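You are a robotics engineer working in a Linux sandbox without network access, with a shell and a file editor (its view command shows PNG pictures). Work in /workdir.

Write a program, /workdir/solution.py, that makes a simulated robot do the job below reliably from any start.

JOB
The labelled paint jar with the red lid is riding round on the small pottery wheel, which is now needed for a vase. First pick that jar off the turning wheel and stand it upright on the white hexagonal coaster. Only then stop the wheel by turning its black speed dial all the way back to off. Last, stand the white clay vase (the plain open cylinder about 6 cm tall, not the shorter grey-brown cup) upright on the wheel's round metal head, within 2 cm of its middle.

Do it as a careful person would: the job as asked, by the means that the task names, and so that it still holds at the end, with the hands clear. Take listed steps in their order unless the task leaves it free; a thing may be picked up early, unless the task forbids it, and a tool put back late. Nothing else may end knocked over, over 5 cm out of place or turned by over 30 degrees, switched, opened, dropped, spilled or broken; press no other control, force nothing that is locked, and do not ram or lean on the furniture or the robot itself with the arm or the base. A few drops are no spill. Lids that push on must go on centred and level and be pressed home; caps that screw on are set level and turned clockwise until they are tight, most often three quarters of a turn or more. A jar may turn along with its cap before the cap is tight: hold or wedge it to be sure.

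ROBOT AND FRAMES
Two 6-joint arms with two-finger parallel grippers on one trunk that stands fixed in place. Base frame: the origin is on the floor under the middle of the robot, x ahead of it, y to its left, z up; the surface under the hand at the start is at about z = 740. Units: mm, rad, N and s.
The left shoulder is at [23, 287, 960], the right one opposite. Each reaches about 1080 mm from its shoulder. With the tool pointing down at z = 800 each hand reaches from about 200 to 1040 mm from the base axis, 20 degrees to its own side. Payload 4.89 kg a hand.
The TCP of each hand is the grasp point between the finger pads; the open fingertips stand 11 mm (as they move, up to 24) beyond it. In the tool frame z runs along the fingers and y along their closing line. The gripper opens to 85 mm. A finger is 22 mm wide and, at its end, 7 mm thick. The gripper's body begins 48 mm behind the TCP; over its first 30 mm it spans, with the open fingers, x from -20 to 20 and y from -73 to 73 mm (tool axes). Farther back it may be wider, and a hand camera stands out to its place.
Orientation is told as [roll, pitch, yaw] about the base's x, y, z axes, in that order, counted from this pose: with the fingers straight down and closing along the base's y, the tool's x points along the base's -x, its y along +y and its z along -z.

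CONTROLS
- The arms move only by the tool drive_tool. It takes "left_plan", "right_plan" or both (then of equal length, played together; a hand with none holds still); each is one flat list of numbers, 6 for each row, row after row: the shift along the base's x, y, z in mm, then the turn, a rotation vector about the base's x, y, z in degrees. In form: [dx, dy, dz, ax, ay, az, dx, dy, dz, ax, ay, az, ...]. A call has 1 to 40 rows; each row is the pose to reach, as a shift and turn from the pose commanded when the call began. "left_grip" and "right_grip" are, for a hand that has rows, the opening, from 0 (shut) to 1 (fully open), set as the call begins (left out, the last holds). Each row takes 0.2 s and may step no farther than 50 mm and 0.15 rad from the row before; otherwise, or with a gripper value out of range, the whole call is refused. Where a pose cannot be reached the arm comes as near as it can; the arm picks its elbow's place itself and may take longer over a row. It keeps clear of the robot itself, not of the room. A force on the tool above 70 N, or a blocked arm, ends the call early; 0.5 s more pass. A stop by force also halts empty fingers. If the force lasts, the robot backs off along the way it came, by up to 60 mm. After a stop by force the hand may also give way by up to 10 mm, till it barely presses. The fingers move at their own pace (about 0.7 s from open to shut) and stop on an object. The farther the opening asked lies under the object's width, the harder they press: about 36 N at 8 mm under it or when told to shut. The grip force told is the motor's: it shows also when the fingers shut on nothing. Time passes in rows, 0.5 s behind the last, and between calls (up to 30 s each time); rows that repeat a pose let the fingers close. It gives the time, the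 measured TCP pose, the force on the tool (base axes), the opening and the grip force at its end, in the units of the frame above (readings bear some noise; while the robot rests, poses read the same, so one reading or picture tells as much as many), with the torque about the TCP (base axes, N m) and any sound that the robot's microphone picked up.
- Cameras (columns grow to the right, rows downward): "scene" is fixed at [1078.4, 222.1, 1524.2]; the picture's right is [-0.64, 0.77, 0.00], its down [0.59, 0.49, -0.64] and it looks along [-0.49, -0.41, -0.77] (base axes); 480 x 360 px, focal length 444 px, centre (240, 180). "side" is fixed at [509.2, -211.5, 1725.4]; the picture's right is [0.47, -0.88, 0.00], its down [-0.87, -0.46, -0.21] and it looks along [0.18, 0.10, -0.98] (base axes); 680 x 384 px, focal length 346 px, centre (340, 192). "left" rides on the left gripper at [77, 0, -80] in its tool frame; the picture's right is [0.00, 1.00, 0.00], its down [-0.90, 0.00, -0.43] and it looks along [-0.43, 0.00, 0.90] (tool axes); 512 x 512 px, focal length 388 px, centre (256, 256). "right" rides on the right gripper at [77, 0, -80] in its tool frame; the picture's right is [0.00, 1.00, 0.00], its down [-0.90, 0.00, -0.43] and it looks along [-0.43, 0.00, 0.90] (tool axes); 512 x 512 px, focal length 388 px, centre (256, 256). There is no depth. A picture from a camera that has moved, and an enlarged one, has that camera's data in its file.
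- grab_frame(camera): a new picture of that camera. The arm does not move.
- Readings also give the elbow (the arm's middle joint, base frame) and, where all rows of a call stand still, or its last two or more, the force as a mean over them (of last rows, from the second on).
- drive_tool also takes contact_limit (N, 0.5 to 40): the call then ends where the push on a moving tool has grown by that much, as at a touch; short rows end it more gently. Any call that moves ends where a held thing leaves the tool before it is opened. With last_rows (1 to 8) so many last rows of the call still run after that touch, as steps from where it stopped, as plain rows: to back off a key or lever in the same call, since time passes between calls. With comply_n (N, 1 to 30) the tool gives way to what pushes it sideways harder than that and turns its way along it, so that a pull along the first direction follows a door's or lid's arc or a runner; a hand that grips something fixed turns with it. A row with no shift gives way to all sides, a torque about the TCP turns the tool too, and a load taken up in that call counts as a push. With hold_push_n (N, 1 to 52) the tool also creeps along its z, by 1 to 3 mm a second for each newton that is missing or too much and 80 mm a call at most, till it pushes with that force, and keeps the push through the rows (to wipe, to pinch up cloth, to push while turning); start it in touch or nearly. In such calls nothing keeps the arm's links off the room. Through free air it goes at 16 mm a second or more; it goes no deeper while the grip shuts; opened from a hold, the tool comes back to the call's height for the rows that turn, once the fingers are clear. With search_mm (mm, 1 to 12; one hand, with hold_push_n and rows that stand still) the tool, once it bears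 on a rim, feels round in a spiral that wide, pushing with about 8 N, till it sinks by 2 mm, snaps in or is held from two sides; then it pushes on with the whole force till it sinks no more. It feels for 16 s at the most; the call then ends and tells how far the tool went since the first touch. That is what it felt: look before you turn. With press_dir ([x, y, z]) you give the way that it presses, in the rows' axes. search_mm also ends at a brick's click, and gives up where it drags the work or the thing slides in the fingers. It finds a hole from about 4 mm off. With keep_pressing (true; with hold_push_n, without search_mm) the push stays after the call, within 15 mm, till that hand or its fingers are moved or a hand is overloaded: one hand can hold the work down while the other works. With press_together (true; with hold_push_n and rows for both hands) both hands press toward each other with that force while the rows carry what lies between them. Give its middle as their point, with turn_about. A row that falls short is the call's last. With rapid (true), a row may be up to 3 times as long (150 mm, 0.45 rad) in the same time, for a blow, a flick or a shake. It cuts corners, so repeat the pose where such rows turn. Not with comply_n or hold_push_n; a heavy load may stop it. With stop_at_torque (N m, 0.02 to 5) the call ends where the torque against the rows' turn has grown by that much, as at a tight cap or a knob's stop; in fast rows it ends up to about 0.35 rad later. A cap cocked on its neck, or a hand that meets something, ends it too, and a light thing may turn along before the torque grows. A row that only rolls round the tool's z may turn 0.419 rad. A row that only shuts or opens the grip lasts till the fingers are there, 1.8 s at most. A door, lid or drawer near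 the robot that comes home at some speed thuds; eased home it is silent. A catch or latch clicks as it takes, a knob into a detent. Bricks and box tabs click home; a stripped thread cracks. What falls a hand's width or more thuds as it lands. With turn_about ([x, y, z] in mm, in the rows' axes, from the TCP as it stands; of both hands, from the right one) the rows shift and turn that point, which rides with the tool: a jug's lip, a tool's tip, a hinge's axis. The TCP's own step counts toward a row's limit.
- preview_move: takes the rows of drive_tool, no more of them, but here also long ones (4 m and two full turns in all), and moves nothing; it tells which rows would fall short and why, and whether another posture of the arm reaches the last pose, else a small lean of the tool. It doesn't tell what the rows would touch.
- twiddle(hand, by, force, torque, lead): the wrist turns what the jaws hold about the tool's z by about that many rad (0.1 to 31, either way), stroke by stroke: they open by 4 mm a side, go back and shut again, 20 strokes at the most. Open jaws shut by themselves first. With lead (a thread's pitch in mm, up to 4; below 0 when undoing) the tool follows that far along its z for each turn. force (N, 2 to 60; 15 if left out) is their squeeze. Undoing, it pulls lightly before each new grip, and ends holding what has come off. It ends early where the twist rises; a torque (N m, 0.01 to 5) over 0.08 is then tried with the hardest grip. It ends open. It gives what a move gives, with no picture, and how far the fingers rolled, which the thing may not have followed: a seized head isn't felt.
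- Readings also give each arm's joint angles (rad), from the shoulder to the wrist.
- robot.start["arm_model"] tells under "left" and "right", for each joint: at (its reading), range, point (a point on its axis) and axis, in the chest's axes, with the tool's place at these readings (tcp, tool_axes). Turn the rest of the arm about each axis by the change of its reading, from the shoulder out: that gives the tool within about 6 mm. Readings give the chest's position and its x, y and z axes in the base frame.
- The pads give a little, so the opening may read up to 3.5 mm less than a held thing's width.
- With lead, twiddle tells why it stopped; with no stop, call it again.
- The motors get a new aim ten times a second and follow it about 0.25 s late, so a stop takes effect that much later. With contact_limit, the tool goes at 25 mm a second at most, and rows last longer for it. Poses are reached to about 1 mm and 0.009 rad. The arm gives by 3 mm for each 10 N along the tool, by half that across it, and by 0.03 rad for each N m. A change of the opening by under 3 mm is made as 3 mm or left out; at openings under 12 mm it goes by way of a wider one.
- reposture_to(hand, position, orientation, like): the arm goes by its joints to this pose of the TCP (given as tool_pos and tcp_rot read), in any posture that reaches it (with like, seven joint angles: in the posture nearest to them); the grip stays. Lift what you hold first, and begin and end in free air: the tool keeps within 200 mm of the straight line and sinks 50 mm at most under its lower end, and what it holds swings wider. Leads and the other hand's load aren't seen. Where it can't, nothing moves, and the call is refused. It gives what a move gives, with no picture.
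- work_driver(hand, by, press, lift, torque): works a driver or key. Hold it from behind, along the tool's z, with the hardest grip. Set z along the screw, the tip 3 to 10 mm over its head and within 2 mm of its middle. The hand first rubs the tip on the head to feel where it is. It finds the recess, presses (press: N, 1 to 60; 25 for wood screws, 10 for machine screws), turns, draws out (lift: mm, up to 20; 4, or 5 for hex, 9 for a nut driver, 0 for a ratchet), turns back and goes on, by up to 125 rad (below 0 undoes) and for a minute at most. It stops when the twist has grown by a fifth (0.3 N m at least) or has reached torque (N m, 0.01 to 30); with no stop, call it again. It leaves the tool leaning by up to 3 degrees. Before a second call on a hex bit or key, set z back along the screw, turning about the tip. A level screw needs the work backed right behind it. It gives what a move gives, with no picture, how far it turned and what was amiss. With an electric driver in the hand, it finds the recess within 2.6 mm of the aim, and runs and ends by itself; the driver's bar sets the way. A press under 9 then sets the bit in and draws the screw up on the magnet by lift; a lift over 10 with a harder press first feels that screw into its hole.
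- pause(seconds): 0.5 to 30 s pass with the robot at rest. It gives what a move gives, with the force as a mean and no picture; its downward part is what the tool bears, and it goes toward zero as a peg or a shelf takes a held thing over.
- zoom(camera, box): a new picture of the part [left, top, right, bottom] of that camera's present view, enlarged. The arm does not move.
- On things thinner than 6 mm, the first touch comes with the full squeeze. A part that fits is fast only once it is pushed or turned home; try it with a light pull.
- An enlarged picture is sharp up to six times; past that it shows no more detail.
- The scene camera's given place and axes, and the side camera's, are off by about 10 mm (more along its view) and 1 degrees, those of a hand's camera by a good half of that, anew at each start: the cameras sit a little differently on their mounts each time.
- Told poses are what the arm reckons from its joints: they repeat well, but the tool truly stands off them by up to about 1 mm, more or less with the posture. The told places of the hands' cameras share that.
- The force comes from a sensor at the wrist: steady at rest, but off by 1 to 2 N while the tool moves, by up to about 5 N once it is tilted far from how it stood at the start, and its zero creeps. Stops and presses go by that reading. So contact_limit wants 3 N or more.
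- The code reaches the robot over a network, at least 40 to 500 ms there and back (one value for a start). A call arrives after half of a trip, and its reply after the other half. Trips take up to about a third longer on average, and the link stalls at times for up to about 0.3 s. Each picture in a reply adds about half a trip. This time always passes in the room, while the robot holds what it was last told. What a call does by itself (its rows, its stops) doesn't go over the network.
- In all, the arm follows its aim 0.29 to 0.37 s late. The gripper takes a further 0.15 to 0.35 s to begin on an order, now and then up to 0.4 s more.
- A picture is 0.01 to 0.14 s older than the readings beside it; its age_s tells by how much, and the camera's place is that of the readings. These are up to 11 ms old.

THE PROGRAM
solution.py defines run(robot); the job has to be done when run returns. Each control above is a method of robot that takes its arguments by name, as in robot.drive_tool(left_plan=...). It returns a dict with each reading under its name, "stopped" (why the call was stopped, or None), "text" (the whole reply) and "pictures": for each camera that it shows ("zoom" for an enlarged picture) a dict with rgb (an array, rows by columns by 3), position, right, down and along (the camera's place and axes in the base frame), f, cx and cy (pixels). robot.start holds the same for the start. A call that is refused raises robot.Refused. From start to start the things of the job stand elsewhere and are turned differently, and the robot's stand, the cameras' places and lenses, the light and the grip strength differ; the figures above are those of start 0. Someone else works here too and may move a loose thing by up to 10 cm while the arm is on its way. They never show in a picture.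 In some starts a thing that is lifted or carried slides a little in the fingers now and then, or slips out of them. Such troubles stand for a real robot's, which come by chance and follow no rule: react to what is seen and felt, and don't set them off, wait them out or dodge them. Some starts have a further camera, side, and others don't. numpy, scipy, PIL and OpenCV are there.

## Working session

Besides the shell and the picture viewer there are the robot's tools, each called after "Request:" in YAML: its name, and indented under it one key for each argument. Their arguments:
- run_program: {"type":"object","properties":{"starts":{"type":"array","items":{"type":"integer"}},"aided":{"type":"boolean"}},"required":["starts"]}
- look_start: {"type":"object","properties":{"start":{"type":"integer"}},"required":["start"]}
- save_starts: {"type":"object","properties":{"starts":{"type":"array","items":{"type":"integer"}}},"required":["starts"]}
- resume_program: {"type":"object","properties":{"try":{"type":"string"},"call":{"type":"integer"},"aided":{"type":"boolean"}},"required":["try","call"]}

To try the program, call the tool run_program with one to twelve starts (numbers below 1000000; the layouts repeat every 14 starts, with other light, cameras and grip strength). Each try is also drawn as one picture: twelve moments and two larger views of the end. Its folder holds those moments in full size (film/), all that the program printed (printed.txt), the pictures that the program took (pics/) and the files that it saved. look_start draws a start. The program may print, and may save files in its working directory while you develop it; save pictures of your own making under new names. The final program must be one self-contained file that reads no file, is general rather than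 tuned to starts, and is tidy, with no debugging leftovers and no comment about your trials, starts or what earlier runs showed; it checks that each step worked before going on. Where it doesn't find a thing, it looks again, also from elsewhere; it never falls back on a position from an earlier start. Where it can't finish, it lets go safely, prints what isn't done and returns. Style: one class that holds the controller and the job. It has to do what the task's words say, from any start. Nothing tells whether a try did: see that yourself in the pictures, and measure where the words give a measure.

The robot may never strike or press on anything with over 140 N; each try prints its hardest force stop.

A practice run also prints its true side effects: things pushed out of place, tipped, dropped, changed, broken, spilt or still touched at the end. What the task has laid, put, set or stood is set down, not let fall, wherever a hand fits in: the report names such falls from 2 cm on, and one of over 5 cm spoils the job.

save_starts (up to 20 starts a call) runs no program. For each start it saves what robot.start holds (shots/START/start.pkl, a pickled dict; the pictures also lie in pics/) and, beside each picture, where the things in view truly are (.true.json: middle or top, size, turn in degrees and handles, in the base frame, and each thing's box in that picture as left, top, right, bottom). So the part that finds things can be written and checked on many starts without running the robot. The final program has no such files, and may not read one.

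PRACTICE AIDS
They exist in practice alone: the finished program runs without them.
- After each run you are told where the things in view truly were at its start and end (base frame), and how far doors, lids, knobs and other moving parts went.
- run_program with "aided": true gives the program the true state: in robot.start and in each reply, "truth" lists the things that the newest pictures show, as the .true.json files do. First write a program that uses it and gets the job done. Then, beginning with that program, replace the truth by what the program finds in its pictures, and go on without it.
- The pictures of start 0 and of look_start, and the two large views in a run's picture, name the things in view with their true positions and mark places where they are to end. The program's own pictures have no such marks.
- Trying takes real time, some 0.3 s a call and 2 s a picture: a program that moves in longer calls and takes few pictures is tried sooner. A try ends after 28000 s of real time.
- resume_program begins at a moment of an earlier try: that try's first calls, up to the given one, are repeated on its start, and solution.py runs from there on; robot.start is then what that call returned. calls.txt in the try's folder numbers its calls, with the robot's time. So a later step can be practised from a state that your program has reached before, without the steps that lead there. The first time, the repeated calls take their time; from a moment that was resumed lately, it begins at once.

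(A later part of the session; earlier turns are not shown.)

View /workdir/dev/m.png

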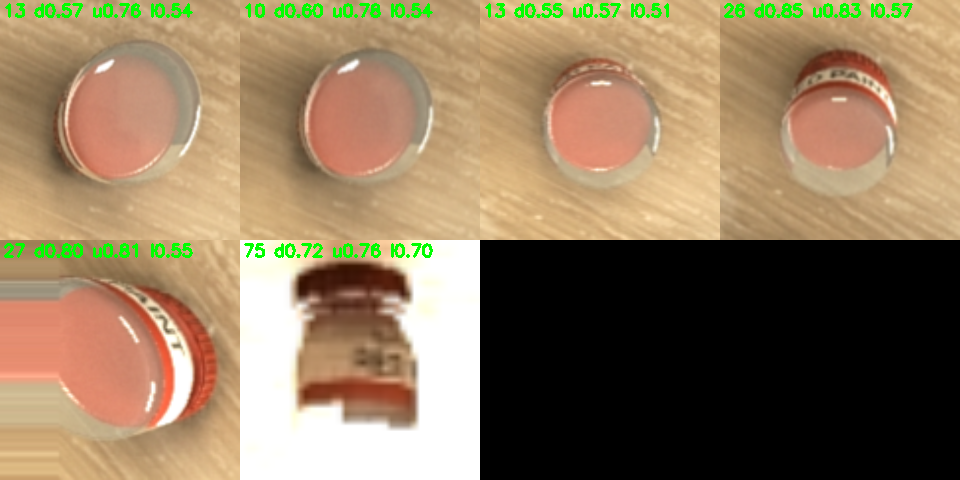

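```bash
cd /workdir && sed -n 1,470p dev/final.py
```

```text
"""Move the paint jar from the turning wheel to the hexagonal coaster, stop the wheel, stand the vase on it.

Lengths are in mm and angles in degrees. A pose is [x, y, z, azimuth, tilt]: the fingers close along a level line
and lean forward from the vertical by the tilt, toward the azimuth. A thing's place is the middle of its top.
"""
import cv2
import numpy as np
from scipy.optimize import least_squares
from scipy.spatial.transform import Rotation

HANDS = ("left", "right")
UP = np.array([0.0, 0.0, 1.0])
FINGERS_DOWN = np.diag([-1.0, 1.0, -1.0])
FULL_OPENING = 85.0
LENS_PLACE = np.array([77.0, 0.0, -80.0])
LENS_AXES = Rotation.from_euler("zy", [90, -25.47], degrees=True).as_matrix()
AIM = 18.0  # between the fingers' direction and the line of sight to what is looked at

BENCH = 740.0
CROSSING_HEIGHT, CARRY_HEIGHT = 960.0, 925.0
SURVEY_HEIGHT, SURVEY_RADIUS, SEARCH_HALF = 1030.0, 780.0, 168.0
TOP = {"coaster": 747.0, "wheel": 842.0, "dial": 792.0}
HEIGHT = {"jar": 63.4, "vase": 63.0}
RADIUS = {"jar": 27.0, "vase": 24.0, "coaster": 38.0, "wheel": 60.1, "dial": 15.0}
PROFILE = {"jar": ([0, 13.4, 24, 55, 59.5], [25.5, 25.7, 27, 27, 25.2]),  # depths under the top, radii there
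           "vase": ([0, 4, 55, 62.5], [22.5, 23.3, 22.5, 21.3])}
PAN_RADIUS, PAN_TOP = 86.7, 833.5
HOUSING_TOP = 786.0
DIAL_DISTANCE, DIAL_BAR_TOP = 105.0, 805.5
DIAL_OFF = 60.0
GRIP_DEPTH = {"jar": 29.0, "vase": 22.0}
LEAST_TILT = {"jar": 40.0, "vase": 0.0}
TOLERANCE = {"jar": 10.0, "vase": 13.0}
HOVER = dict(back=40.0, up=70.0)
FUNNEL_OPENING = 79.0
LYING_GRIP, LYING_PLAY = 7.0, 20.0  # how far over a lying thing's axis it is gripped, and how much wider than it
TRIES = 8
SURE = {"jar": 0.88, "vase": 0.8, "coaster": 0.92, "wheel": 0.68, "dial": 0.8, "corners": 0.75, "lying": 0.72}
LIKELY = 0.6


class Unfinished(Exception):
    """A step could not be done."""


def heading(angle):
    angle = np.radians(angle)
    return np.stack([np.cos(angle), np.sin(angle), np.zeros_like(angle)], -1)


def bearing(vector):
    return np.degrees(np.arctan2(vector[..., 1], vector[..., 0]))


def wrap(angle):
    return (angle + 180) % 360 - 180


def apart(a, b):
    return np.linalg.norm((a - b)[..., :2], axis=-1)


def at_height(point, z):
    return np.array([point[0], point[1], z])


def combinations(*values):
    return np.stack(np.meshgrid(*values, indexing="ij"), -1).reshape(-1, len(values)).astype(float)


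def grid(centre, half, step):
    side = np.arange(-half, half + step / 2, step)
    return centre + combinations(side, side, [0])


def cheapest(choices):
    return min(choices, key=lambda choice: choice[0])


def tool_axes(poses):
    angles = np.asarray(poses)[..., [4, 3]] * [-1, 1]
    return Rotation.from_euler("yz", angles, degrees=True).as_matrix() @ FINGERS_DOWN


def shifted(poses, back=0.0, up=0.0):
    poses = np.array(poses, float)
    poses[..., :3] += up * UP - back * heading(poses[..., 3])
    return poses


def redness(colours):
    red, green, blue = np.moveaxis(colours, -1, 0)
    return np.minimum(red - green, red - 2 * green + blue)


def whiteness(colours):
    red, _, blue = np.median(np.nan_to_num(colours), axis=1).T
    return np.clip(3.6 * (blue - red) + 0.9 * blue, 0, 1)


class WheelJob:
    def __init__(self, robot):
        self.robot = robot
        self.state = robot.start
        self.arms = {hand: self.measure_arm(hand) for hand in HANDS}
        self.mounts = {hand: (LENS_PLACE, LENS_AXES, 0.0) for hand in HANDS}
        self.wood = {camera: np.median(self.log_colours(picture), axis=(0, 1))
                     for camera, picture in robot.start["pictures"].items()}
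        for hand in HANDS:
            self.calibrate(hand, robot.start["pictures"][hand])
        self.overviews = [self.make_view(*item) for item in robot.start["pictures"].items()]
        self.places = {}
        self.hand = None
        self.held = None

    # ---- Reach and clearance ----

    def measure_arm(self, hand):
        model = self.robot.start["arm_model"][hand]
        chest = np.array(self.robot.start["chest position"])
        points, axes, tcp = model["point"] + chest, np.array(model["axis"]), model["tcp"] + chest
        links = np.cross([points[3] - points[1], points[4] - points[3]], axes[1])
        return dict(base=at_height(points[0], points[1, 2]), span=np.linalg.norm(links, axis=1).sum(),
                    offset=(points[5] - points[0]) @ axes[1], wrist=abs((tcp - points[4]) @ axes[5]),
                    tool=np.linalg.norm(np.cross(tcp - points[5], axes[5])))

    def outward(self, hand, point):
        """The azimuth at which the arm stretches straight toward a point."""
        arm = self.arms[hand]
        sine = arm["offset"] / np.maximum(apart(point, arm["base"]), abs(arm["offset"]))
        return bearing(point - arm["base"]) - np.degrees(np.arcsin(sine))

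    def slack(self, hand, poses):
        """How far the poses lie inside the arm's reach."""
        arm = self.arms[hand]
        along = tool_axes(poses)[..., 2]
        wrist = poses[..., :3] - arm["tool"] * along
        across = heading(self.outward(hand, wrist) + 90)
        link = np.cross(along, across)
        link *= arm["wrist"] / np.linalg.norm(link, axis=-1, keepdims=True)
        stretch = np.linalg.norm(wrist - link - arm["offset"] * across - arm["base"], axis=-1)
        return np.minimum(arm["span"] - stretch, apart(wrist, arm["base"]) - 260)

    @staticmethod
    def fingertip(opening):
        return np.sqrt(57.5 ** 2 - (opening / 2 - 5.7) ** 2) - 33

    def hull(self, poses, opening):
        """Points on the outside of the fingers, the gripper and its camera."""
        tip, half = self.fingertip(opening), opening / 2
        edges = [((11, half, tip), (11, half, tip - 37)), ((11, half + 7, tip), (13, half + 14, tip - 7)),
                 ((13, half + 14, tip - 7), (14, half + 32, tip - 48)), ((20, 0, -50), (20, half + 20, -50)),
                 ((20, half + 30, -50), (20, 73, -95)), ((38, 0, -95), (27, 27, -95))]
        points = np.vstack([np.linspace(a, b, 4) for a, b in edges])
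        points = np.vstack([points, points * [-1, 1, 1], np.linspace((40, 15, -95), (86, 15, -84), 4), [(97, 15, -107)]])
        points = np.vstack([points, points * [1, -1, 1]])
        return poses[..., None, :3] + points @ np.swapaxes(tool_axes(poses), -1, -2)

    def gaps(self, poses, opening, but):
        """The gaps between the hand and the bench and each known thing, taken as an upright cylinder or cone."""
        points = self.hull(poses, opening)
        shapes = [(place, RADIUS[name], DIAL_BAR_TOP if name == "dial" else place[2], 0)
                  for name, place in self.places.items() if name != but]
        if "dial" in self.places:
            wheel, dial = self.places["wheel"], self.places["dial"]
            shapes += [(wheel, PAN_RADIUS, PAN_TOP, 0.3)]
            shapes += [(dial + shift * np.cross(self.front(dial), UP), 46, HOUSING_TOP, 0) for shift in (-40, 0, 40)]
        gaps = [points[..., 2] - BENCH]
        for centre, radius, top, flare in shapes:
            above = points[..., 2] - top
            beside = apart(points, centre) - radius - flare * np.minimum(above, 0)
            outside = np.hypot(np.maximum(beside, 0), np.maximum(above, 0))
            gaps.append(outside + np.minimum(np.maximum(beside, above), 0))
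        return np.min(gaps, -1)

    def strain(self, hand, stages, opening, but):
        """A cost for each choice of a run of poses: infinite where one is out of reach or touches something."""
        slack = np.min([self.slack(hand, poses) for poses in stages], 0)
        gaps = np.min([self.gaps(poses, opening, but) for poses in stages], 0)
        twist = np.abs(wrap(stages[0][:, 3] - self.outward(hand, stages[0][:, :3])))
        cost = np.abs(stages[0][:, 4]) + 0.15 * twist + 0.04 * np.maximum(35 - slack, 0) ** 2
        cost += 0.3 * (np.maximum(20 - gaps, 0) ** 2).sum(0) + (0 if hand == self.hand else 5)
        return np.where((slack > 6) & (gaps.min(0) > 1) & (twist < 100), cost, np.inf)

    # ---- Motion ----

    def frame(self, hand):
        turn = Rotation.from_euler("xyz", self.state[hand + "_tcp_rot"]).as_matrix()
        return np.array(self.state[hand + "_tool_pos"]), turn @ FINGERS_DOWN

    def pose(self, hand):
        position, axes = self.frame(hand)
        azimuth = wrap(bearing(axes[:, 1]) - 90)
        return np.r_[position, azimuth, np.degrees(np.arctan2(axes[:, 2] @ heading(azimuth), -axes[2, 2]))]

    def opening(self, hand):
        return self.state[hand + "_opening"]

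    def send(self, hand, rows, opening=None, **options):
        if opening is not None:
            options[hand + "_grip"] = float(np.clip(opening / FULL_OPENING, 0, 1))
        self.state = self.robot.drive_tool(**{hand + "_plan": np.ravel(rows).tolist()}, **options)
        return self.state["stopped"]

    def follow(self, hand, poses, **options):
        """Run through the poses, one to a row; gives the reason for a stop, or None."""
        position, axes = self.frame(hand)
        for part in np.array_split(poses, (len(poses) - 1) // 40 + 1):
            turns = Rotation.from_matrix(tool_axes(part) @ axes.T).as_rotvec(degrees=True)
            stopped = self.send(hand, np.hstack([part[:, :3] - position, turns]), **options)
            if stopped:
                return stopped
            position, axes = part[-1, :3], tool_axes(part[-1])
        return None

    def move(self, hand, goals, step=40.0, **options):
        """Go from goal to goal in straight lines that bend toward the shoulder where the reach runs out."""
        poses, start = [], self.pose(hand)
        for goal in goals:
            way = goal - start
            rows = max(np.linalg.norm(way[:3]) / step, np.linalg.norm(way[3:]) / 7.5)
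            if rows > 0.02:
                ramp = np.r_[0.5, np.ones(int(np.ceil(rows)) - 1), 0.5]
                poses.extend(start + way * np.cumsum(ramp)[:, None] / ramp.sum())
            start = goal
        poses = np.array(poses + [start])
        inward = heading(self.outward(hand, poses[:, :3]) + 180)
        for _ in range(100):
            tight = (self.slack(hand, poses) < 4) & (apart(poses[:, :3], self.arms[hand]["base"]) > 650)
            poses[tight, :3] += 2 * inward[tight]
        return self.follow(hand, poses, **options)

    def travel(self, hand, goal, **options):
        """Rise, cross over and come down to the goal."""
        start = self.pose(hand)
        height = max(CARRY_HEIGHT if self.held else CROSSING_HEIGHT, start[2], goal[2])
        way = [shifted(start, up=height - start[2]), shifted(goal, up=height - goal[2]), goal]
        return not self.move(hand, way, **options) and np.linalg.norm(self.pose(hand)[:3] - goal[:3]) < 5

    def set_opening(self, hand, opening):
        self.send(hand, np.zeros((3, 6)), opening=opening)

    def park(self, hand):
        side = 1 if hand == "left" else -1
        self.travel(hand, np.array([420.0, 480.0 * side, 1090.0, 0.0, 0.0]), opening=FULL_OPENING)

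    def use(self, hand):
        """Get the other arm out of this one's way."""
        if hand != self.hand:
            self.park("left" if hand == "right" else "right")
            self.hand = hand

    # ---- Pictures ----

    @staticmethod
    def log_colours(picture):
        return np.log(cv2.GaussianBlur(picture["rgb"].astype(np.float32), (0, 0), 0.6) + 8)

    def make_view(self, camera, picture):
        view = dict(colours=self.log_colours(picture) - self.wood[camera], f=picture["f"],
                    centre=np.array([picture["cx"], picture["cy"]]) - 0.5)
        if camera not in HANDS:
            axes = np.column_stack([picture[axis] for axis in ("right", "down", "along")])
            return dict(view, place=np.array(picture["position"]), axes=axes)
        position, axes = self.frame(camera)
        lens_place, lens_axes, _ = self.mounts[camera]
        return dict(view, place=position + axes @ lens_place, axes=axes @ lens_axes)

    def take_view(self, camera):
        self.state = self.robot.pause(seconds=0.5)
        picture = self.robot.grab_frame(camera=camera)["pictures"][camera]
        if camera in HANDS and self.opening(camera) > FULL_OPENING - 1:
            self.calibrate(camera, picture)
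        return self.make_view(camera, picture)

    def take_close_view(self, hand, view, point, half):
        """An enlarged picture round a point of the hand's present view."""
        half = half * view["f"] / np.linalg.norm(point - view["place"])
        middle = np.clip(self.project(view, point), half, len(view["colours"]) - half)
        box = [int(edge) for edge in np.r_[middle - half, middle + half]]
        return self.make_view(hand, self.robot.zoom(camera=hand, box=box)["pictures"]["zoom"])

    def without(self, view, name):
        """The view with the part that a standing thing covers blanked out."""
        ring = self.places[name] + (RADIUS[name] + 1) * heading(np.arange(0, 360, 15.0))
        outline = cv2.convexHull(self.project(view, np.vstack([ring, ring - HEIGHT[name] * UP])).astype(np.int32))
        return dict(view, colours=cv2.fillConvexPoly(view["colours"].copy(), outline, (np.nan,) * 3))

    @staticmethod
    def project(view, points):
        local = (points - view["place"]) @ view["axes"]
        return view["centre"] + view["f"] * local[..., :2] / np.maximum(local[..., 2:], 1.0)

    def shows(self, view, points):
        pixels = self.project(view, points)
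        return ((pixels > 0) & (pixels < view["colours"].shape[1::-1])).all(-1)

    @staticmethod
    def read(view, pixels):
        """Log colours relative to the bench's wood; NaN outside the picture."""
        flat = pixels.reshape(-1, 2).astype(np.float32)
        sheet = np.resize(flat, (len(flat) // 1000 + 1, 1000, 2))
        colours = cv2.remap(view["colours"], sheet, None, cv2.INTER_LINEAR, borderValue=(np.nan,) * 3)
        return colours.reshape(-1, 3)[:len(flat)].reshape(pixels.shape[:-1] + (3,))

    def sample(self, view, centres, offsets):
        return self.read(view, self.project(view, centres[:, None] + offsets))

    @staticmethod
    def vote(contrast, among=True):
        """From -1 to 1: how much of an outline shows the contrast that it should."""
        among = np.broadcast_to(among, contrast.shape)
        return (np.nan_to_num(np.tanh(contrast)) * among).sum(-1) / np.maximum(among.sum(-1), 1)

    @staticmethod
    def facing(view, centres, normals):
        return (view["place"] - centres) @ normals.T > 0

    def calibrate(self, hand, picture):
        """Find how the camera sits on its mount from the edges of the open fingers."""
        if self.mounts[hand][2] > 0.85:
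            return
        edges = [((9.65, 43.8, 9.6), (9.65, 48.4, 9.6), 12), ((-6, 42.8, 11), (6, 42.8, 11), 14),
                 ((-11, 42.8, -23), (-11, 42.8, 4), 24), ((11, 49.45, 5), (11, 49.45, -24), 20),
                 ((11, 44.8, -26.4), (11, 48.4, -26.4), 6)]
        points = np.vstack([np.linspace(a, b, count) for a, b, count in edges])
        tangents = np.vstack([np.tile(np.subtract(b, a), (count, 1)) for a, b, count in edges])
        points, tangents = (np.vstack([half, half * [1, -1, 1]]) for half in (points, tangents))
        view = dict(self.make_view(hand, picture), place=LENS_PLACE, axes=LENS_AXES)

        def mounted(error):
            return dict(view, place=LENS_PLACE + error[:3],
                        axes=LENS_AXES @ Rotation.from_rotvec(error[3:], degrees=True).as_matrix())

        def outline(error):
            pixels, ahead = self.project(mounted(error), np.array([points, points + 0.1 * tangents]))
            normals = (ahead - pixels)[:, ::-1] * [1, -1]
            return pixels, normals / np.linalg.norm(normals, axis=1, keepdims=True)

        shifts = combinations(*[np.arange(-21, 21.1, 1.5)] * 3)
        pixels, across = self.project(view, points[::2] - shifts[:, None]), 3.5 * outline(np.zeros(6))[1][::2]
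        contrast = np.linalg.norm(self.read(view, pixels + across) - self.read(view, pixels - across), axis=-1)
        seen = np.isfinite(contrast)
        votes = self.vote(contrast / 0.5, seen) * (seen.mean(1) > 0.55)
        for _ in range(4):
            shift = shifts[votes.argmax()]
            votes[np.linalg.norm(shifts - shift, axis=1) < 3.5] = 0
            error, quality = self.fit_outline(view, outline, np.r_[shift, 0, 0, 0], np.repeat([6, 0.6], 3))
            if quality > self.mounts[hand][2]:
                self.mounts[hand] = (mounted(error)["place"], mounted(error)["axes"], quality)

    def fit_outline(self, view, outline, guess, spread):
        """Adjust an outline's parameters to the picture's edges; also gives the share of it that lies on them."""
        values = guess
        for reach in (7, 4, 3, 2):
            pixels, normals = outline(values)
            offsets = np.arange(-reach - 0.5, reach + 0.6, 0.25)
            profile = np.exp(self.read(view, pixels[:, None] + offsets[:, None] * normals[:, None]) / 2)
            contrast = np.nan_to_num(np.linalg.norm(profile[:, 4:] - profile[:, :-4], axis=2))
            edges = pixels + offsets[contrast.argmax(1) + 2, None] * normals
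            clear = contrast.max(1) > 0.025

            def misfit(trial):
                return ((outline(trial)[0] - edges) * normals).sum(1)[clear]

            values = least_squares(lambda trial: np.r_[misfit(trial), (trial - guess) / spread], values,
                                   loss="cauchy", f_scale=max(0.5, reach / 5)).x
        seen = np.isfinite(profile).all(axis=(1, 2)).sum()
        return values, (np.abs(misfit(values)) < 1).sum() / max(seen, 0.6 * len(pixels))

    # ---- What the things look like: each score samples a margin inside and outside the thing's outline ----

    def score_jar(self, view, centres, margin):
        out = heading(np.arange(0, 360, 18.0))
        inner = self.sample(view, centres, np.vstack([(25.7 - margin) * out, 10 * out[::4]]))
        outer = self.sample(view, centres, (25.7 + margin) * out)
        near = self.facing(view, centres, out)
        far_edge = self.vote((redness(inner[:, :20]) - redness(outer)) / 0.2, ~near)
        whole_edge = self.vote(np.abs(inner[:, :20] - outer).max(-1) / 0.2)
        return 0.85 * np.minimum(self.vote(redness(inner) / 0.2), far_edge) + 0.15 * whole_edge

    def coaster_step(self, view, centres, inner, outer, out):
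        """The vote for white at the inner points and none at the outer ones, and the share of them that is in view."""
        foot = (TOP["coaster"] - BENCH) * self.facing(view, centres, out)[..., None] * UP
        step = self.sample(view, centres, inner) - self.sample(view, centres, outer - foot)
        seen = np.isfinite(step[..., 0])
        return self.vote(np.minimum(step[..., 2] / 0.12, (step[..., 2] - step[..., 0]) / 0.08), seen), seen.mean(1)

    def score_coaster(self, view, centres, margin):
        scores = []
        for turn in np.arange(0, 60, 3 * margin):
            sides = np.repeat(np.arange(0, 360, 60.0), 3) + turn
            out = heading(sides)
            edge = 33.5 * out + np.tile([-13, 0, 13], 6)[:, None] * heading(sides + 90)
            vote, seen = self.coaster_step(view, centres, edge - margin * out, edge + margin * out, out)
            scores.append(vote * np.minimum(seen / 0.55, 1))
        return np.max(scores, 0)

    def score_corners(self, view, centre):
        """High for a hexagon, which reaches farther at its corners than at its sides; low for a round coaster."""
        scores = []
        for turn in np.arange(0, 60, 3.0):
            sides = np.repeat(np.arange(0, 360, 60.0), 2) + turn
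            out, corners = heading(sides), heading(sides + np.tile([-30, 30], 6))
            scores.append(self.coaster_step(view, grid(centre, 2, 0.5), 36.3 * corners, 35.3 * out, out)[0])
        return np.max(scores)

    def score_vase(self, view, centres, margin):
        out = heading(np.arange(0, 360, 20.0))
        rim = self.sample(view, centres, 20.8 * out)
        hole = self.sample(view, centres, (18.3 - margin) * out)
        outer = self.sample(view, centres, (23.5 + margin) * out)
        ring = self.vote((rim - hole).mean(-1) / 0.15)
        far_edge = self.vote(np.abs(rim - outer).max(-1) / 0.12, ~self.facing(view, centres, out))
        return (0.75 * ring + 0.25 * far_edge) * whiteness(rim)

    def score_wheel(self, view, centres, margin):
        out = heading(np.arange(0, 360, 10.0))
        head, pan = (self.sample(view, centres, (radius - margin) * out + rise * UP)
                     - self.sample(view, centres, (radius + margin) * out + rise * UP)
                     for radius, rise in ((RADIUS["wheel"], 0), (PAN_RADIUS, PAN_TOP - TOP["wheel"])))
        return 0.6 * self.vote(head[..., 0] / 0.15) + 0.4 * self.vote(np.abs(pan).max(-1) / 0.15)

    def score_dial(self, view, centres, margin):
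        out = heading(np.arange(0, 360, 10.0))
        near = self.facing(view, centres, out)
        foot = (TOP["dial"] - HOUSING_TOP) * near[..., None] * UP
        inner = self.sample(view, centres, (RADIUS["dial"] - margin) * out - foot)
        outer = self.sample(view, centres, (RADIUS["dial"] + margin) * out - foot)
        dark = self.vote(-self.sample(view, centres, 9 * out[::3])[..., 0] / 0.3)
        return 0.8 * self.vote((outer - inner)[..., 0] / 0.5, near | (out @ self.front(centres[0]) > 0)) + 0.2 * dark

    @staticmethod
    def surface(view, name, tops, axis, angles, depths, swell=0.0):
        """Points on the side of the jar or the vase; angles count round its axis from where it faces the camera."""
        toward = np.cross(np.cross(axis, view["place"] - tops), axis)
        toward /= np.linalg.norm(toward, axis=1, keepdims=True)
        out = heading(angles)[..., :2] @ np.stack([toward, np.cross(axis, toward)], 1)
        return tops[:, None] + (np.interp(depths, *PROFILE[name]) + swell)[:, None] * out - depths[:, None] * axis

    def ring(self, view, name, tops, axis, depth):
        """The colours across the near side of the jar or the vase, at one depth under its top."""
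        points = self.surface(view, name, tops, axis, np.linspace(-50, 50, 7), np.full(7, depth))
        return self.read(view, self.project(view, points))

    def silhouette(self, view, name, tops, axis, swell):
        """The colours along the top, the foot and the flanks of the jar or the vase."""
        length, sight = PROFILE[name][0][-1], view["place"] - tops
        above, beside = (sight @ axis)[:, None], np.linalg.norm(np.cross(sight, axis), axis=1, keepdims=True)
        arc, ones, depths = np.linspace(-60, 60, 6), np.ones(6), np.array([3, 10, 27, 36, 45, 54])
        flank = np.degrees(np.arccos(np.minimum(RADIUS[name] / beside, 1))) * ones
        angles = np.hstack([arc + 180 * (above > 0), arc + 180 * (above < -length), flank, -flank])
        depths = np.r_[-swell * ones, (length + swell) * ones, depths, depths]
        return self.read(view, self.project(view, self.surface(view, name, tops, axis, angles, depths, swell)))

    def score_held_jar(self, view, tops):
        lid, gap, collar, neck, foot, below = (redness(self.ring(view, "jar", tops, UP, depth))
                                               for depth in (11.6, 14, 16.3, 19.2, 56.3, 59.8))
        return self.vote(np.hstack([(lid - gap) / 0.3, (collar - np.maximum(gap, neck)) / 0.3, (foot - below) / 0.15]))

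    def score_lying(self, view, name, tops, axis, margin):
        inner, outer = (self.silhouette(view, name, tops, axis, swell) for swell in (-margin, margin))
        step = inner - outer
        if name == "vase":
            whiter = np.maximum(step[..., 2] / 0.15, (step[..., 2] - step[..., 0]) / 0.06)
            sides = self.vote(whiter.reshape(-1, 4, 6))
            body = np.hstack([self.ring(view, name, tops, axis, depth) for depth in (6, 31, 56)])
            return (sides.mean(1) + sides.min(1)) / 2 * whiteness(body)
        upper, lower, neck = (redness(self.ring(view, name, tops, axis, depth)) for depth in (3, 10, 21))
        lid = self.vote(np.hstack([upper, lower, np.minimum(upper, lower) - neck]) / 0.2)
```

```bash
cd /workdir && sed -n 470,900p dev/final.py
```

```text
        lid = self.vote(np.hstack([upper, lower, np.minimum(upper, lower) - neck]) / 0.2)
        return (lid + self.vote(np.abs(step).max(-1) / 0.2 - 0.3)) / 2

    def score_mouth(self, view, middle, turn):
        """Above zero if the lying vase's open end has this bearing, judged by the end that faces the camera."""
        sight = view["place"] - middle
        facing = sight @ heading(turn) / np.linalg.norm(sight)
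        out = heading(np.arange(0, 360, 20.0))[:, :2] @ np.stack([heading(turn + 90), UP])
        ends = grid(middle + np.sign(facing) * HEIGHT["vase"] / 2 * heading(turn), 2, 1.0)
        rim, hole = (self.sample(view, ends, radius * out) for radius in (20.8, 14))
        return facing ** 3 * (self.vote((rim - hole).mean(-1) / 0.2 - 0.3).max() - 0.5)

    def front(self, point):
        return heading(bearing(point - self.places["wheel"]))

    def search(self, view, name, cells, count=1):
        """The best matches for a thing among the cells, as (score, place)."""
        score = getattr(self, "score_" + name)
        cells = cells[self.shows(view, cells)]
        if not len(cells):
            return [(0.0, None)]
        scores = np.concatenate([score(view, part, 3.2) for part in np.array_split(cells, len(cells) // 4000 + 1)])
        matches = []
        for _ in range(count):
            peak = cells[scores.argmax()]
            scores[apart(cells, peak) < 35] = -1
            near = grid(peak, 4.5, 0.5)
            rough, sharp = score(view, near, 3.2), score(view, near, 1.5)
            both = rough + sharp
            matches.append((rough.max(), near[both > both.max() - 0.03].mean(0)))
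        return sorted(matches, key=lambda match: -match[0])

    def search_lying(self, views, name, middles, turns, margin):
        """The best match for a thing on its side: the score, its middle and the bearing of its top end."""
        scores = np.mean([[self.score_lying(view, name, middles + HEIGHT[name] / 2 * axis, axis, margin)
                           for axis in heading(turns)] for view in views], 0)
        turn, middle = np.unravel_index(scores.argmax(), scores.shape)
        return scores.max(), middles[middle], turns[turn]

    def pointer_angle(self, view, dial):
        """The bearing of the white line on the dial's bar, and how clearly it shows."""
        angles = np.arange(0, 360, 1.0)
        line = np.linspace(5, 12, 8)[:, None, None] * heading(angles)
        centres = grid(at_height(dial, DIAL_BAR_TOP), 1.5, 0.5)
        middle, left, right = (self.sample(view, centres, (line + side * heading(angles + 90)).reshape(-1, 3))[..., 1]
                               for side in (0, 2.2, -2.2))
        contrast = np.nan_to_num(middle - np.maximum(left, right)).reshape(len(centres), len(line), -1).mean(1)
        weights = np.maximum(contrast - 0.85 * contrast.max(), 0).sum(0)
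        return bearing(weights @ heading(angles)), contrast.max()

    # ---- Finding things ----

    def levelled(self, name, points):
        """The points at the height that the thing's top has if it stands there."""
        heights = np.full(points.shape[:-1], TOP.get(name, BENCH))
        for support in ("coaster", "wheel"):
            if name in HEIGHT and support in self.places:
                heights[apart(points, self.places[support]) < RADIUS[support] - 4] = TOP[support]
        return points + (heights + HEIGHT.get(name, 0) - points[..., 2])[..., None] * UP

    def viewpoint(self, hand, point, height, azimuth=None, least_slant=12, radius=np.inf):
        """The cost, the hand and a pose at this height that looks at the point as steeply as the reach allows."""
        outward = self.outward(hand, point)
        azimuth = outward if azimuth is None else outward + wrap(azimuth - outward)
        poses = combinations([0], [0], [0], azimuth + np.arange(-90, 91, 10), np.arange(least_slant - AIM, 50, 3))
        axes = tool_axes(poses)
        lens, sight = axes @ LENS_PLACE, axes @ [-np.sin(np.radians(AIM)), 0, np.cos(np.radians(AIM))]
        poses[:, :3] = point - lens - sight * ((point[2] - height - lens[:, 2]) / sight[:, 2])[:, None]
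        cost = poses[:, 4] + 0.4 * np.abs(poses[:, 3] - azimuth) + (0 if hand == self.hand else 15)
        twist = np.abs(poses[:, 3] - outward)
        cost[(self.slack(hand, poses) < 15) | (twist > 100) | (np.hypot(*poses[:, :2].T) > radius)] = np.inf
        return cost.min(), hand, poses[cost.argmin()]

    def look_at(self, point, height, **wishes):
        """Aim a hand's camera at the point; gives its view, or None if no hand gets there."""
        cost, hand, pose = cheapest(self.viewpoint(hand, point, height, **wishes) for hand in HANDS)
        if np.isinf(cost):
            return None
        self.use(hand)
        self.travel(hand, pose, opening=FULL_OPENING)
        return self.take_view(hand)

    def spot(self, view, name, point, half=SEARCH_HALF):
        """Note the thing's place if the view clearly shows it at the point, or all of it somewhere round there."""
        cells = self.levelled(name, grid(point, half, 3.0))
        whole = self.shows(view, cells[:, None] + RADIUS[name] * heading(np.arange(0, 360, 45.0))).all(1)
        for score, place in self.search(view, name, cells[whole | (apart(cells, point) < 15)], count=2):
            if score > SURE[name] and (name != "coaster" or self.score_corners(view, place) > SURE["corners"]):
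                self.places[name] = place
                return True
        return False

    def hints(self, name):
        """Rough places for a thing in the wide views, best first. The wheel gives itself away by the red lid."""
        cells = self.levelled(name, grid(np.array([700.0, 100.0, 0.0]), 700, 3.0))
        if name == "wheel":
            name, cells = "jar", cells + HEIGHT["jar"] * UP
        matches = [match for view in self.overviews for match in self.search(view, name, cells, count=3)]
        return [place for score, place in sorted(matches, key=lambda match: -match[0])[:6] if score > 0.45]

    def where_to_look(self, name):
        """The last known place, the hints, new hints with the arms out of the way, then the bench piece by piece."""
        if name in self.places:
            yield self.places[name]
        else:
            yield from self.hints(name)
        self.park(self.hand or "left")
        self.overviews = [self.take_view(camera) for camera in self.wood if camera not in HANDS]
        yield from self.hints(name)
        for x, side in ((400, 1), (620, -1), (840, 1), (1060, -1)):
            yield from (np.array([x, y, 0.0]) for y in np.arange(-400, 701, 220)[::side])

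    def views_of(self, name):
        """Views to look for a thing in, with the points they aim at: a close one where it last was, then high ones."""
        if name in self.places:
            point = self.places[name]
            view = self.look_at(point, max(point[2] + 120, CROSSING_HEIGHT))
            if view:
                yield view, point
        tried = []
        for point in self.where_to_look(name):
            if all(apart(point, other) > 60 for other in tried):
                tried.append(point)
                view = self.look_at(self.levelled(name, point), SURVEY_HEIGHT, radius=SURVEY_RADIUS)
                if view:
                    yield view, point

    def find(self, name):
        if not any(self.spot(view, name, point) for view, point in self.views_of(name)):
            raise Unfinished(f"the {name} was not found")

    def find_lying(self, view, name, point):
        """If the view suggests that the thing has fallen over, see from both ends how it lies."""
        rests = np.vstack([grid(at_height(point, BENCH + 4), SEARCH_HALF, 4.0),
                           grid(at_height(self.places["wheel"], TOP["wheel"] - 4), 72, 4.0)])
        score, middle, turn = self.search_lying([view], name, rests + RADIUS[name] * UP, np.arange(0, 360, 15.0), 4)
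        if score < LIKELY:
            return None
        views = [view] + [self.look_at(middle, 1000, azimuth=turn + end, least_slant=40) for end in (0, 180)]
        views = [view for view in views if view][-2:]
        if any(self.spot(view, name, middle, 45) for view in views):
            return None
        for half, swing, margin in ((20, 30, 4), (4, 7.5, 2.5)):
            middles = middle + combinations(*[np.linspace(-half, half, 11)] * 3)
            middles = middles[middles[:, 2] > BENCH + RADIUS[name] - 2]
            score, middle, turn = self.search_lying(views, name, middles, turn + np.linspace(-swing, swing, 9), margin)
            if score < SURE["lying"]:
                return None
        if name == "vase" and sum(self.score_mouth(view, middle, turn) for view in views) < 0:
            turn += 180
        self.places[name] = middle + RADIUS[name] * UP
        return middle, turn

    def locate(self, name):
        """Find the jar or the vase; gives the view that shows it and, if it has fallen over, how it lies."""
        for view, point in self.views_of(name):
            if self.spot(view, name, point):
                return view, None
            lying = self.find_lying(view, name, point)
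            if lying:
                return view, lying
        raise Unfinished(f"the {name} was not found")

    def read_dial(self):
        """Measure the dial's place; gives how far it has to turn, anticlockwise from above, to be off."""
        wheel, known = self.places["wheel"], self.places.get("dial")
        toward = bearing(wheel - known) if known is not None else np.mean([self.outward(hand, wheel) for hand in HANDS])
        cells = grid(at_height(wheel, TOP["dial"]), 120, 2.0)
        cells = cells[np.abs(apart(cells, wheel) - DIAL_DISTANCE) < 8]
        for azimuth in toward + np.array([0, -35, 35, -70, 70]):
            point = at_height(wheel - 90 * heading(azimuth), TOP["dial"])
            view = self.look_at(point, CROSSING_HEIGHT + 20, azimuth=azimuth, least_slant=25)
            score, dial = self.search(view, "dial", cells)[0] if view else (0, None)
            if score > SURE["dial"]:
                close = self.take_close_view(self.hand, view, dial, 40)
                dial = self.search(close, "dial", grid(dial, 4, 1.0))[0][1]
                angle, clarity = self.pointer_angle(close, dial)
                if clarity > 0.3:
                    self.places["dial"] = dial
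                    return wrap(bearing(wheel - dial) + DIAL_OFF - angle)
        raise Unfinished("the dial was not found")

    def free_spot(self, name, cost_of):
        """The least costly bare piece of bench in front of the wheel to stand a thing on."""
        front = self.front(self.places["dial"])
        offsets = combinations([220, 280, 340], np.arange(-240, 241, 60)) @ np.array([front, np.cross(UP, front)])
        spots = [spot for spot in self.levelled(name, self.places["wheel"] + offsets)
                 if min(apart(spot, place) for place in self.places.values()) > 110]
        costs = [cost_of(spot) for spot in spots]
        for cost, spot in sorted(zip(costs, spots), key=lambda choice: choice[0]):
            view = self.look_at(spot, SURVEY_HEIGHT) if np.isfinite(cost) else None
            if view:
                patch = self.sample(view, grid(at_height(spot, BENCH), 50, 4.0), 0)[:, 0]
                odd = ~(np.abs(patch[:, 2] - patch[:, 0]) < 0.15) | (np.abs(patch[:, 1] - np.median(patch[:, 1])) > 0.35)
                if odd.mean() < 0.03 and np.median(patch[:, 1]) > -0.5:
                    return spot
        raise Unfinished(f"no hand can bring the {name} to its place")

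    # ---- Picking up and setting down ----

    def grip_pose(self, hand, name, place, tilt, twists=range(-95, 96, 5)):
        """The cost of the best pose with this tilt that holds a thing whose top is at the place, and that pose."""
        azimuths = self.outward(hand, place) + np.array(twists)
        poses = combinations(*(place - GRIP_DEPTH[name] * UP)[:, None], azimuths, [tilt])
        stages = [poses, shifted(poses, up=30), shifted(poses, back=HOVER["back"]), shifted(poses, **HOVER)]
        cost = self.strain(hand, stages, FULL_OPENING, but=name)
        return cost.min(), poses[cost.argmin()]

    def plan(self, name, source, target):
        """The cost, the hand and its poses to take a thing that stands at the source and stand it at the target."""
        choices = []
        for hand in HANDS:
            for tilt in np.arange(LEAST_TILT[name], 56, 2.5):
                (taking, start), (setting, end) = (self.grip_pose(hand, name, place, tilt) for place in (source, target))
                choices.append((taking + setting, hand, start, end))
        return cheapest(choices)

    def lying_grips(self, name, middle, turn):
        """The ways to take a lying thing across its upper half: the cost, the hand, its pose, the tilt to raise it."""
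        point = middle + (HEIGHT[name] / 2 - GRIP_DEPTH[name]) * heading(turn) + LYING_GRIP * UP
        for hand in HANDS:
            outward = self.outward(hand, point)
            for azimuth, swing in ((turn, 90), (turn + 180, -90)):
                poses = combinations(*point[:, None], [outward + wrap(azimuth - outward)], np.arange(-65, 56, 10))
                costs = self.strain(hand, [poses, shifted(poses, up=70)], 2 * RADIUS[name] + LYING_PLAY, but=name)
                yield from ((cost, hand, pose, pose[4] + swing) for cost, pose in zip(costs, poses) if cost < np.inf)

    def plan_raising(self, name, grips, target):
        """The cost, the hand and its poses to stand a lying thing at the target, or else to lay it there crosswise."""
        laid = target + (GRIP_DEPTH[name] + RADIUS[name] + LYING_GRIP - HEIGHT[name]) * UP
        choices = [(np.inf,)]
        for taking, hand, start, tilt in grips:
            standing = abs(tilt) < 70
            setting, end = (self.grip_pose(hand, name, target, tilt) if standing
                            else self.grip_pose(hand, name, laid, start[4], twists=(-80, 80)))
            choices.append((taking + setting + (0 if standing else 1000), hand, start, end))
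        return cheapest(choices)

    def holds(self, name):
        return abs(self.opening(self.hand) - 2 * RADIUS[name] + 2) < 7

    def circles(self, name):
        return name == "jar" and self.places[name][2] > TOP["wheel"]

    def let_go(self):
        """Open the fingers and draw the hand back and up."""
        self.set_opening(self.hand, FULL_OPENING)
        self.held = None
        pose = self.pose(self.hand)
        self.move(self.hand, [shifted(pose, back=10, up=40), shifted(pose, **HOVER)], step=20)

    def grasp(self, name, way, opening=FULL_OPENING, step=5.0):
        """Bring the fingers round a thing along the way, with this step on its last leg; grip it and lift it."""
        hand = self.hand
        if not (self.move(hand, way[:-1], step=5, opening=opening, contact_limit=8)
                or self.move(hand, way[-1:], step=step, contact_limit=8)):
            self.set_opening(hand, 0)
        if self.holds(name):
            self.held = name
            self.move(hand, [shifted(self.pose(hand), up=30)], step=10)
        if not self.holds(name):
            self.let_go()
        return bool(self.held)

    def pick(self, name, hand, pose):
        """Take a last look from just above a standing thing, or the wheel that it circles on, and grasp it."""
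        circling = self.circles(name)
        landmark, rises = ("wheel", [0]) if circling else (name, np.arange(-6, 22, 1.5))
        expected = self.places[landmark]
        self.use(hand)
        if not self.travel(hand, shifted(pose, **HOVER), opening=FULL_OPENING):
            return False
        offsets = combinations(np.arange(-9, 10, 3), rises) @ np.array([heading(pose[3] + 90), UP])
        score, seen = self.search(self.take_view(hand), landmark, expected + offsets)[0]
        if score < LIKELY:
            return False
        pose[:3] += (seen - expected) / 2
        if not circling:
            return self.grasp(name, [shifted(pose, up=40), pose])
        # The fingers creep in from outside the jar's circle, so that each round nudges it toward the wheel's middle.
        outside = shifted(pose, back=apart(self.places[name], expected) + 45)
        return self.grasp(name, [shifted(outside, up=50), outside, shifted(pose, back=3)], FUNNEL_OPENING, step=0.3)

    def seat(self, view):
        """Measure where the held jar's top is; gives how far that lies ahead of the TCP and above it."""
        pose = self.pose(self.hand)
        axes = np.array([heading(pose[3]), UP])
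        offsets = combinations(np.arange(-30, 31, 1.0), GRIP_DEPTH["jar"] + np.arange(-42, 9, 0.5))
        scores = self.score_held_jar(view, pose[:3] + offsets @ axes)
        best = scores > scores.max() - 0.04
        offset = offsets[best].mean(0) if scores.max() > LIKELY else np.array([0.0, GRIP_DEPTH["jar"]])
        self.places["jar"] = pose[:3] + offset @ axes
        return offset

    def check_coaster(self, view):
        """Note the coaster's place anew if the view shows it beside the jar."""
        self.spot(self.without(view, "jar"), "coaster", self.places["coaster"], 120)

    def aim_jar(self, pose):
        """Correct the pose over the coaster for where that now lies and for how the jar sits in the fingers."""
        view = self.take_view(self.hand)
        ahead, above = self.seat(view)
        self.check_coaster(view)
        cost, aim = self.grip_pose(self.hand, "jar", self.places["coaster"] + HEIGHT["jar"] * UP, pose[4])
        return shifted(aim if np.isfinite(cost) else pose, back=ahead, up=GRIP_DEPTH["jar"] - above)

    def carry(self, name, pose):
        """Bring the held thing over the pose, unless it is close by; gives whether it is still held."""
        if self.holds(name) and np.linalg.norm(pose - self.pose(self.hand)) > 80:
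            self.travel(self.hand, shifted(pose, up=50))
        return self.holds(name)

    def lower(self, pose):
        self.move(self.hand, [pose], step=1.6, contact_limit=4)

    def set_down(self, name, pose):
        """Carry the held thing to the pose, lower it until it touches and let go."""
        if self.carry(name, pose) and name == "jar" and apart(pose[:3], self.places["coaster"]) < 1:
            pose = self.aim_jar(pose)
        if self.carry(name, pose):
            if not self.move(self.hand, [shifted(pose, up=25), shifted(pose, up=12)], step=5, contact_limit=6):
                self.lower(shifted(pose, up=-45))
        self.places[name] = self.levelled(name, self.pose(self.hand)[:3])
        self.let_go()

    def stand_up(self, name, lying):
        """Bring a thing that has fallen over to a bare piece of bench and, if the grip allows, stand it up there."""
        grips = list(self.lying_grips(name, *lying))
        target = self.free_spot(name, lambda spot: self.plan_raising(name, grips, spot)[0])
        _, hand, start, end = self.plan_raising(name, grips, target)
        self.use(hand)
        if self.travel(hand, shifted(start, up=70)):
            if self.grasp(name, [shifted(start, up=45), start], 2 * RADIUS[name] + LYING_PLAY):
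                self.set_down(name, end)

    def bring(self, name, target):
        """Move a standing thing to the target, or part of the way if no single grip reaches both places."""
        source = self.places["wheel"] + HEIGHT[name] * UP if self.circles(name) else self.places[name]
        cost, hand, start, end = self.plan(name, source, target)
        if np.isinf(cost):
            stop = self.free_spot(name, lambda spot: self.plan(name, source, spot)[0] + self.plan(name, spot, target)[0])
            _, hand, start, end = self.plan(name, source, stop)
        if self.pick(name, hand, start):
            self.set_down(name, end)

    def is_on(self, view, name, support):
        if name == "jar" and apart(self.places[name], self.places[support]) < 60:
            self.check_coaster(view)
        return apart(self.places[name], self.places[support]) < TOLERANCE[name]

    def transfer(self, name, support):
        """Work on a thing until a picture shows it upright on the middle of its support."""
        for _ in range(TRIES):
            view, lying = self.locate(name)
            if lying:
                self.stand_up(name, lying)
            elif self.is_on(view, name, support):
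                return
            else:
                self.bring(name, self.places[support] + HEIGHT[name] * UP)
        raise Unfinished(f"the {name} is not on the middle of the {support}")

    # ---- The dial ----

    def dial_poses(self, azimuths, tilts):
        """Poses with the fingertips astride the dial's bar, leaning away from the wheel's pan."""
        poses = combinations(*self.places["dial"][:, None], azimuths, tilts)
        axes = tool_axes(poses)
        poses[:, :3] += (3.5 - 11 * axes[:, 2, :1]) * UP - self.fingertip(8) * axes[..., 2]
        return shifted(poses, back=5)

    def turn_dial(self, turn):
        off = bearing(self.places["wheel"] - self.places["dial"]) + DIAL_OFF
        tilts = np.arange(25, 56, 2.5)
        stages = [self.dial_poses([azimuth], tilts) for azimuth in np.linspace(off - turn, off, 5)]
        stages.append(shifted(stages[0], back=30, up=40))
        costs = np.array([self.strain(hand, stages, 12, but="dial") for hand in HANDS])
        if np.isinf(costs.min()):
            raise Unfinished("no hand can turn the dial")
        side, choice = np.unravel_index(costs.argmin(), costs.shape)
        hand = HANDS[side]
        self.use(hand)
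        if self.travel(hand, stages[-1][choice], opening=24):
            if not self.move(hand, [stages[0][choice]], step=4, contact_limit=6):
                self.set_opening(hand, 0)
                azimuths = np.r_[np.arange(off - turn, off - 10, 4), np.arange(off - min(turn, 8), off + 3, 1.5)]
                self.follow(hand, self.dial_poses(azimuths, [tilts[choice]]), stop_at_torque=0.3)
                self.set_opening(hand, 15)
            self.move(hand, [shifted(self.pose(hand), back=35, up=35)], step=10)

    def stop_wheel(self):
        for _ in range(TRIES):
            turn = self.read_dial()
            if turn < 4:
                return
            self.turn_dial(turn)
        raise Unfinished("the dial is not at off")

    # ---- The job ----

    def move_jar(self):
        for name in ("vase", "coaster", "wheel"):
            self.find(name)
        self.read_dial()
        self.find("wheel")
        self.places["jar"] = self.places["wheel"] + HEIGHT["jar"] * UP
        self.transfer("jar", "coaster")

    def run(self):
        steps = [("standing the jar on the coaster", self.move_jar),
                 ("stopping the wheel", self.stop_wheel),
                 ("standing the vase on the wheel", lambda: self.transfer("vase", "wheel")),
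                 ("the last check of the jar", lambda: self.transfer("jar", "coaster"))]
        try:
            while steps:
                steps[0][1]()
                steps.pop(0)
        except (Unfinished, self.robot.Refused) as reason:
            print(f"Not done: {', '.join(text for text, _ in steps)} ({reason}).")
        if self.held:
            pose = self.pose(self.hand)
            self.lower(shifted(pose, up=BENCH - pose[2]))
            self.let_go()
        self.park(self.hand or "left")


def run(robot):
    WheelJob(robot).run()
```

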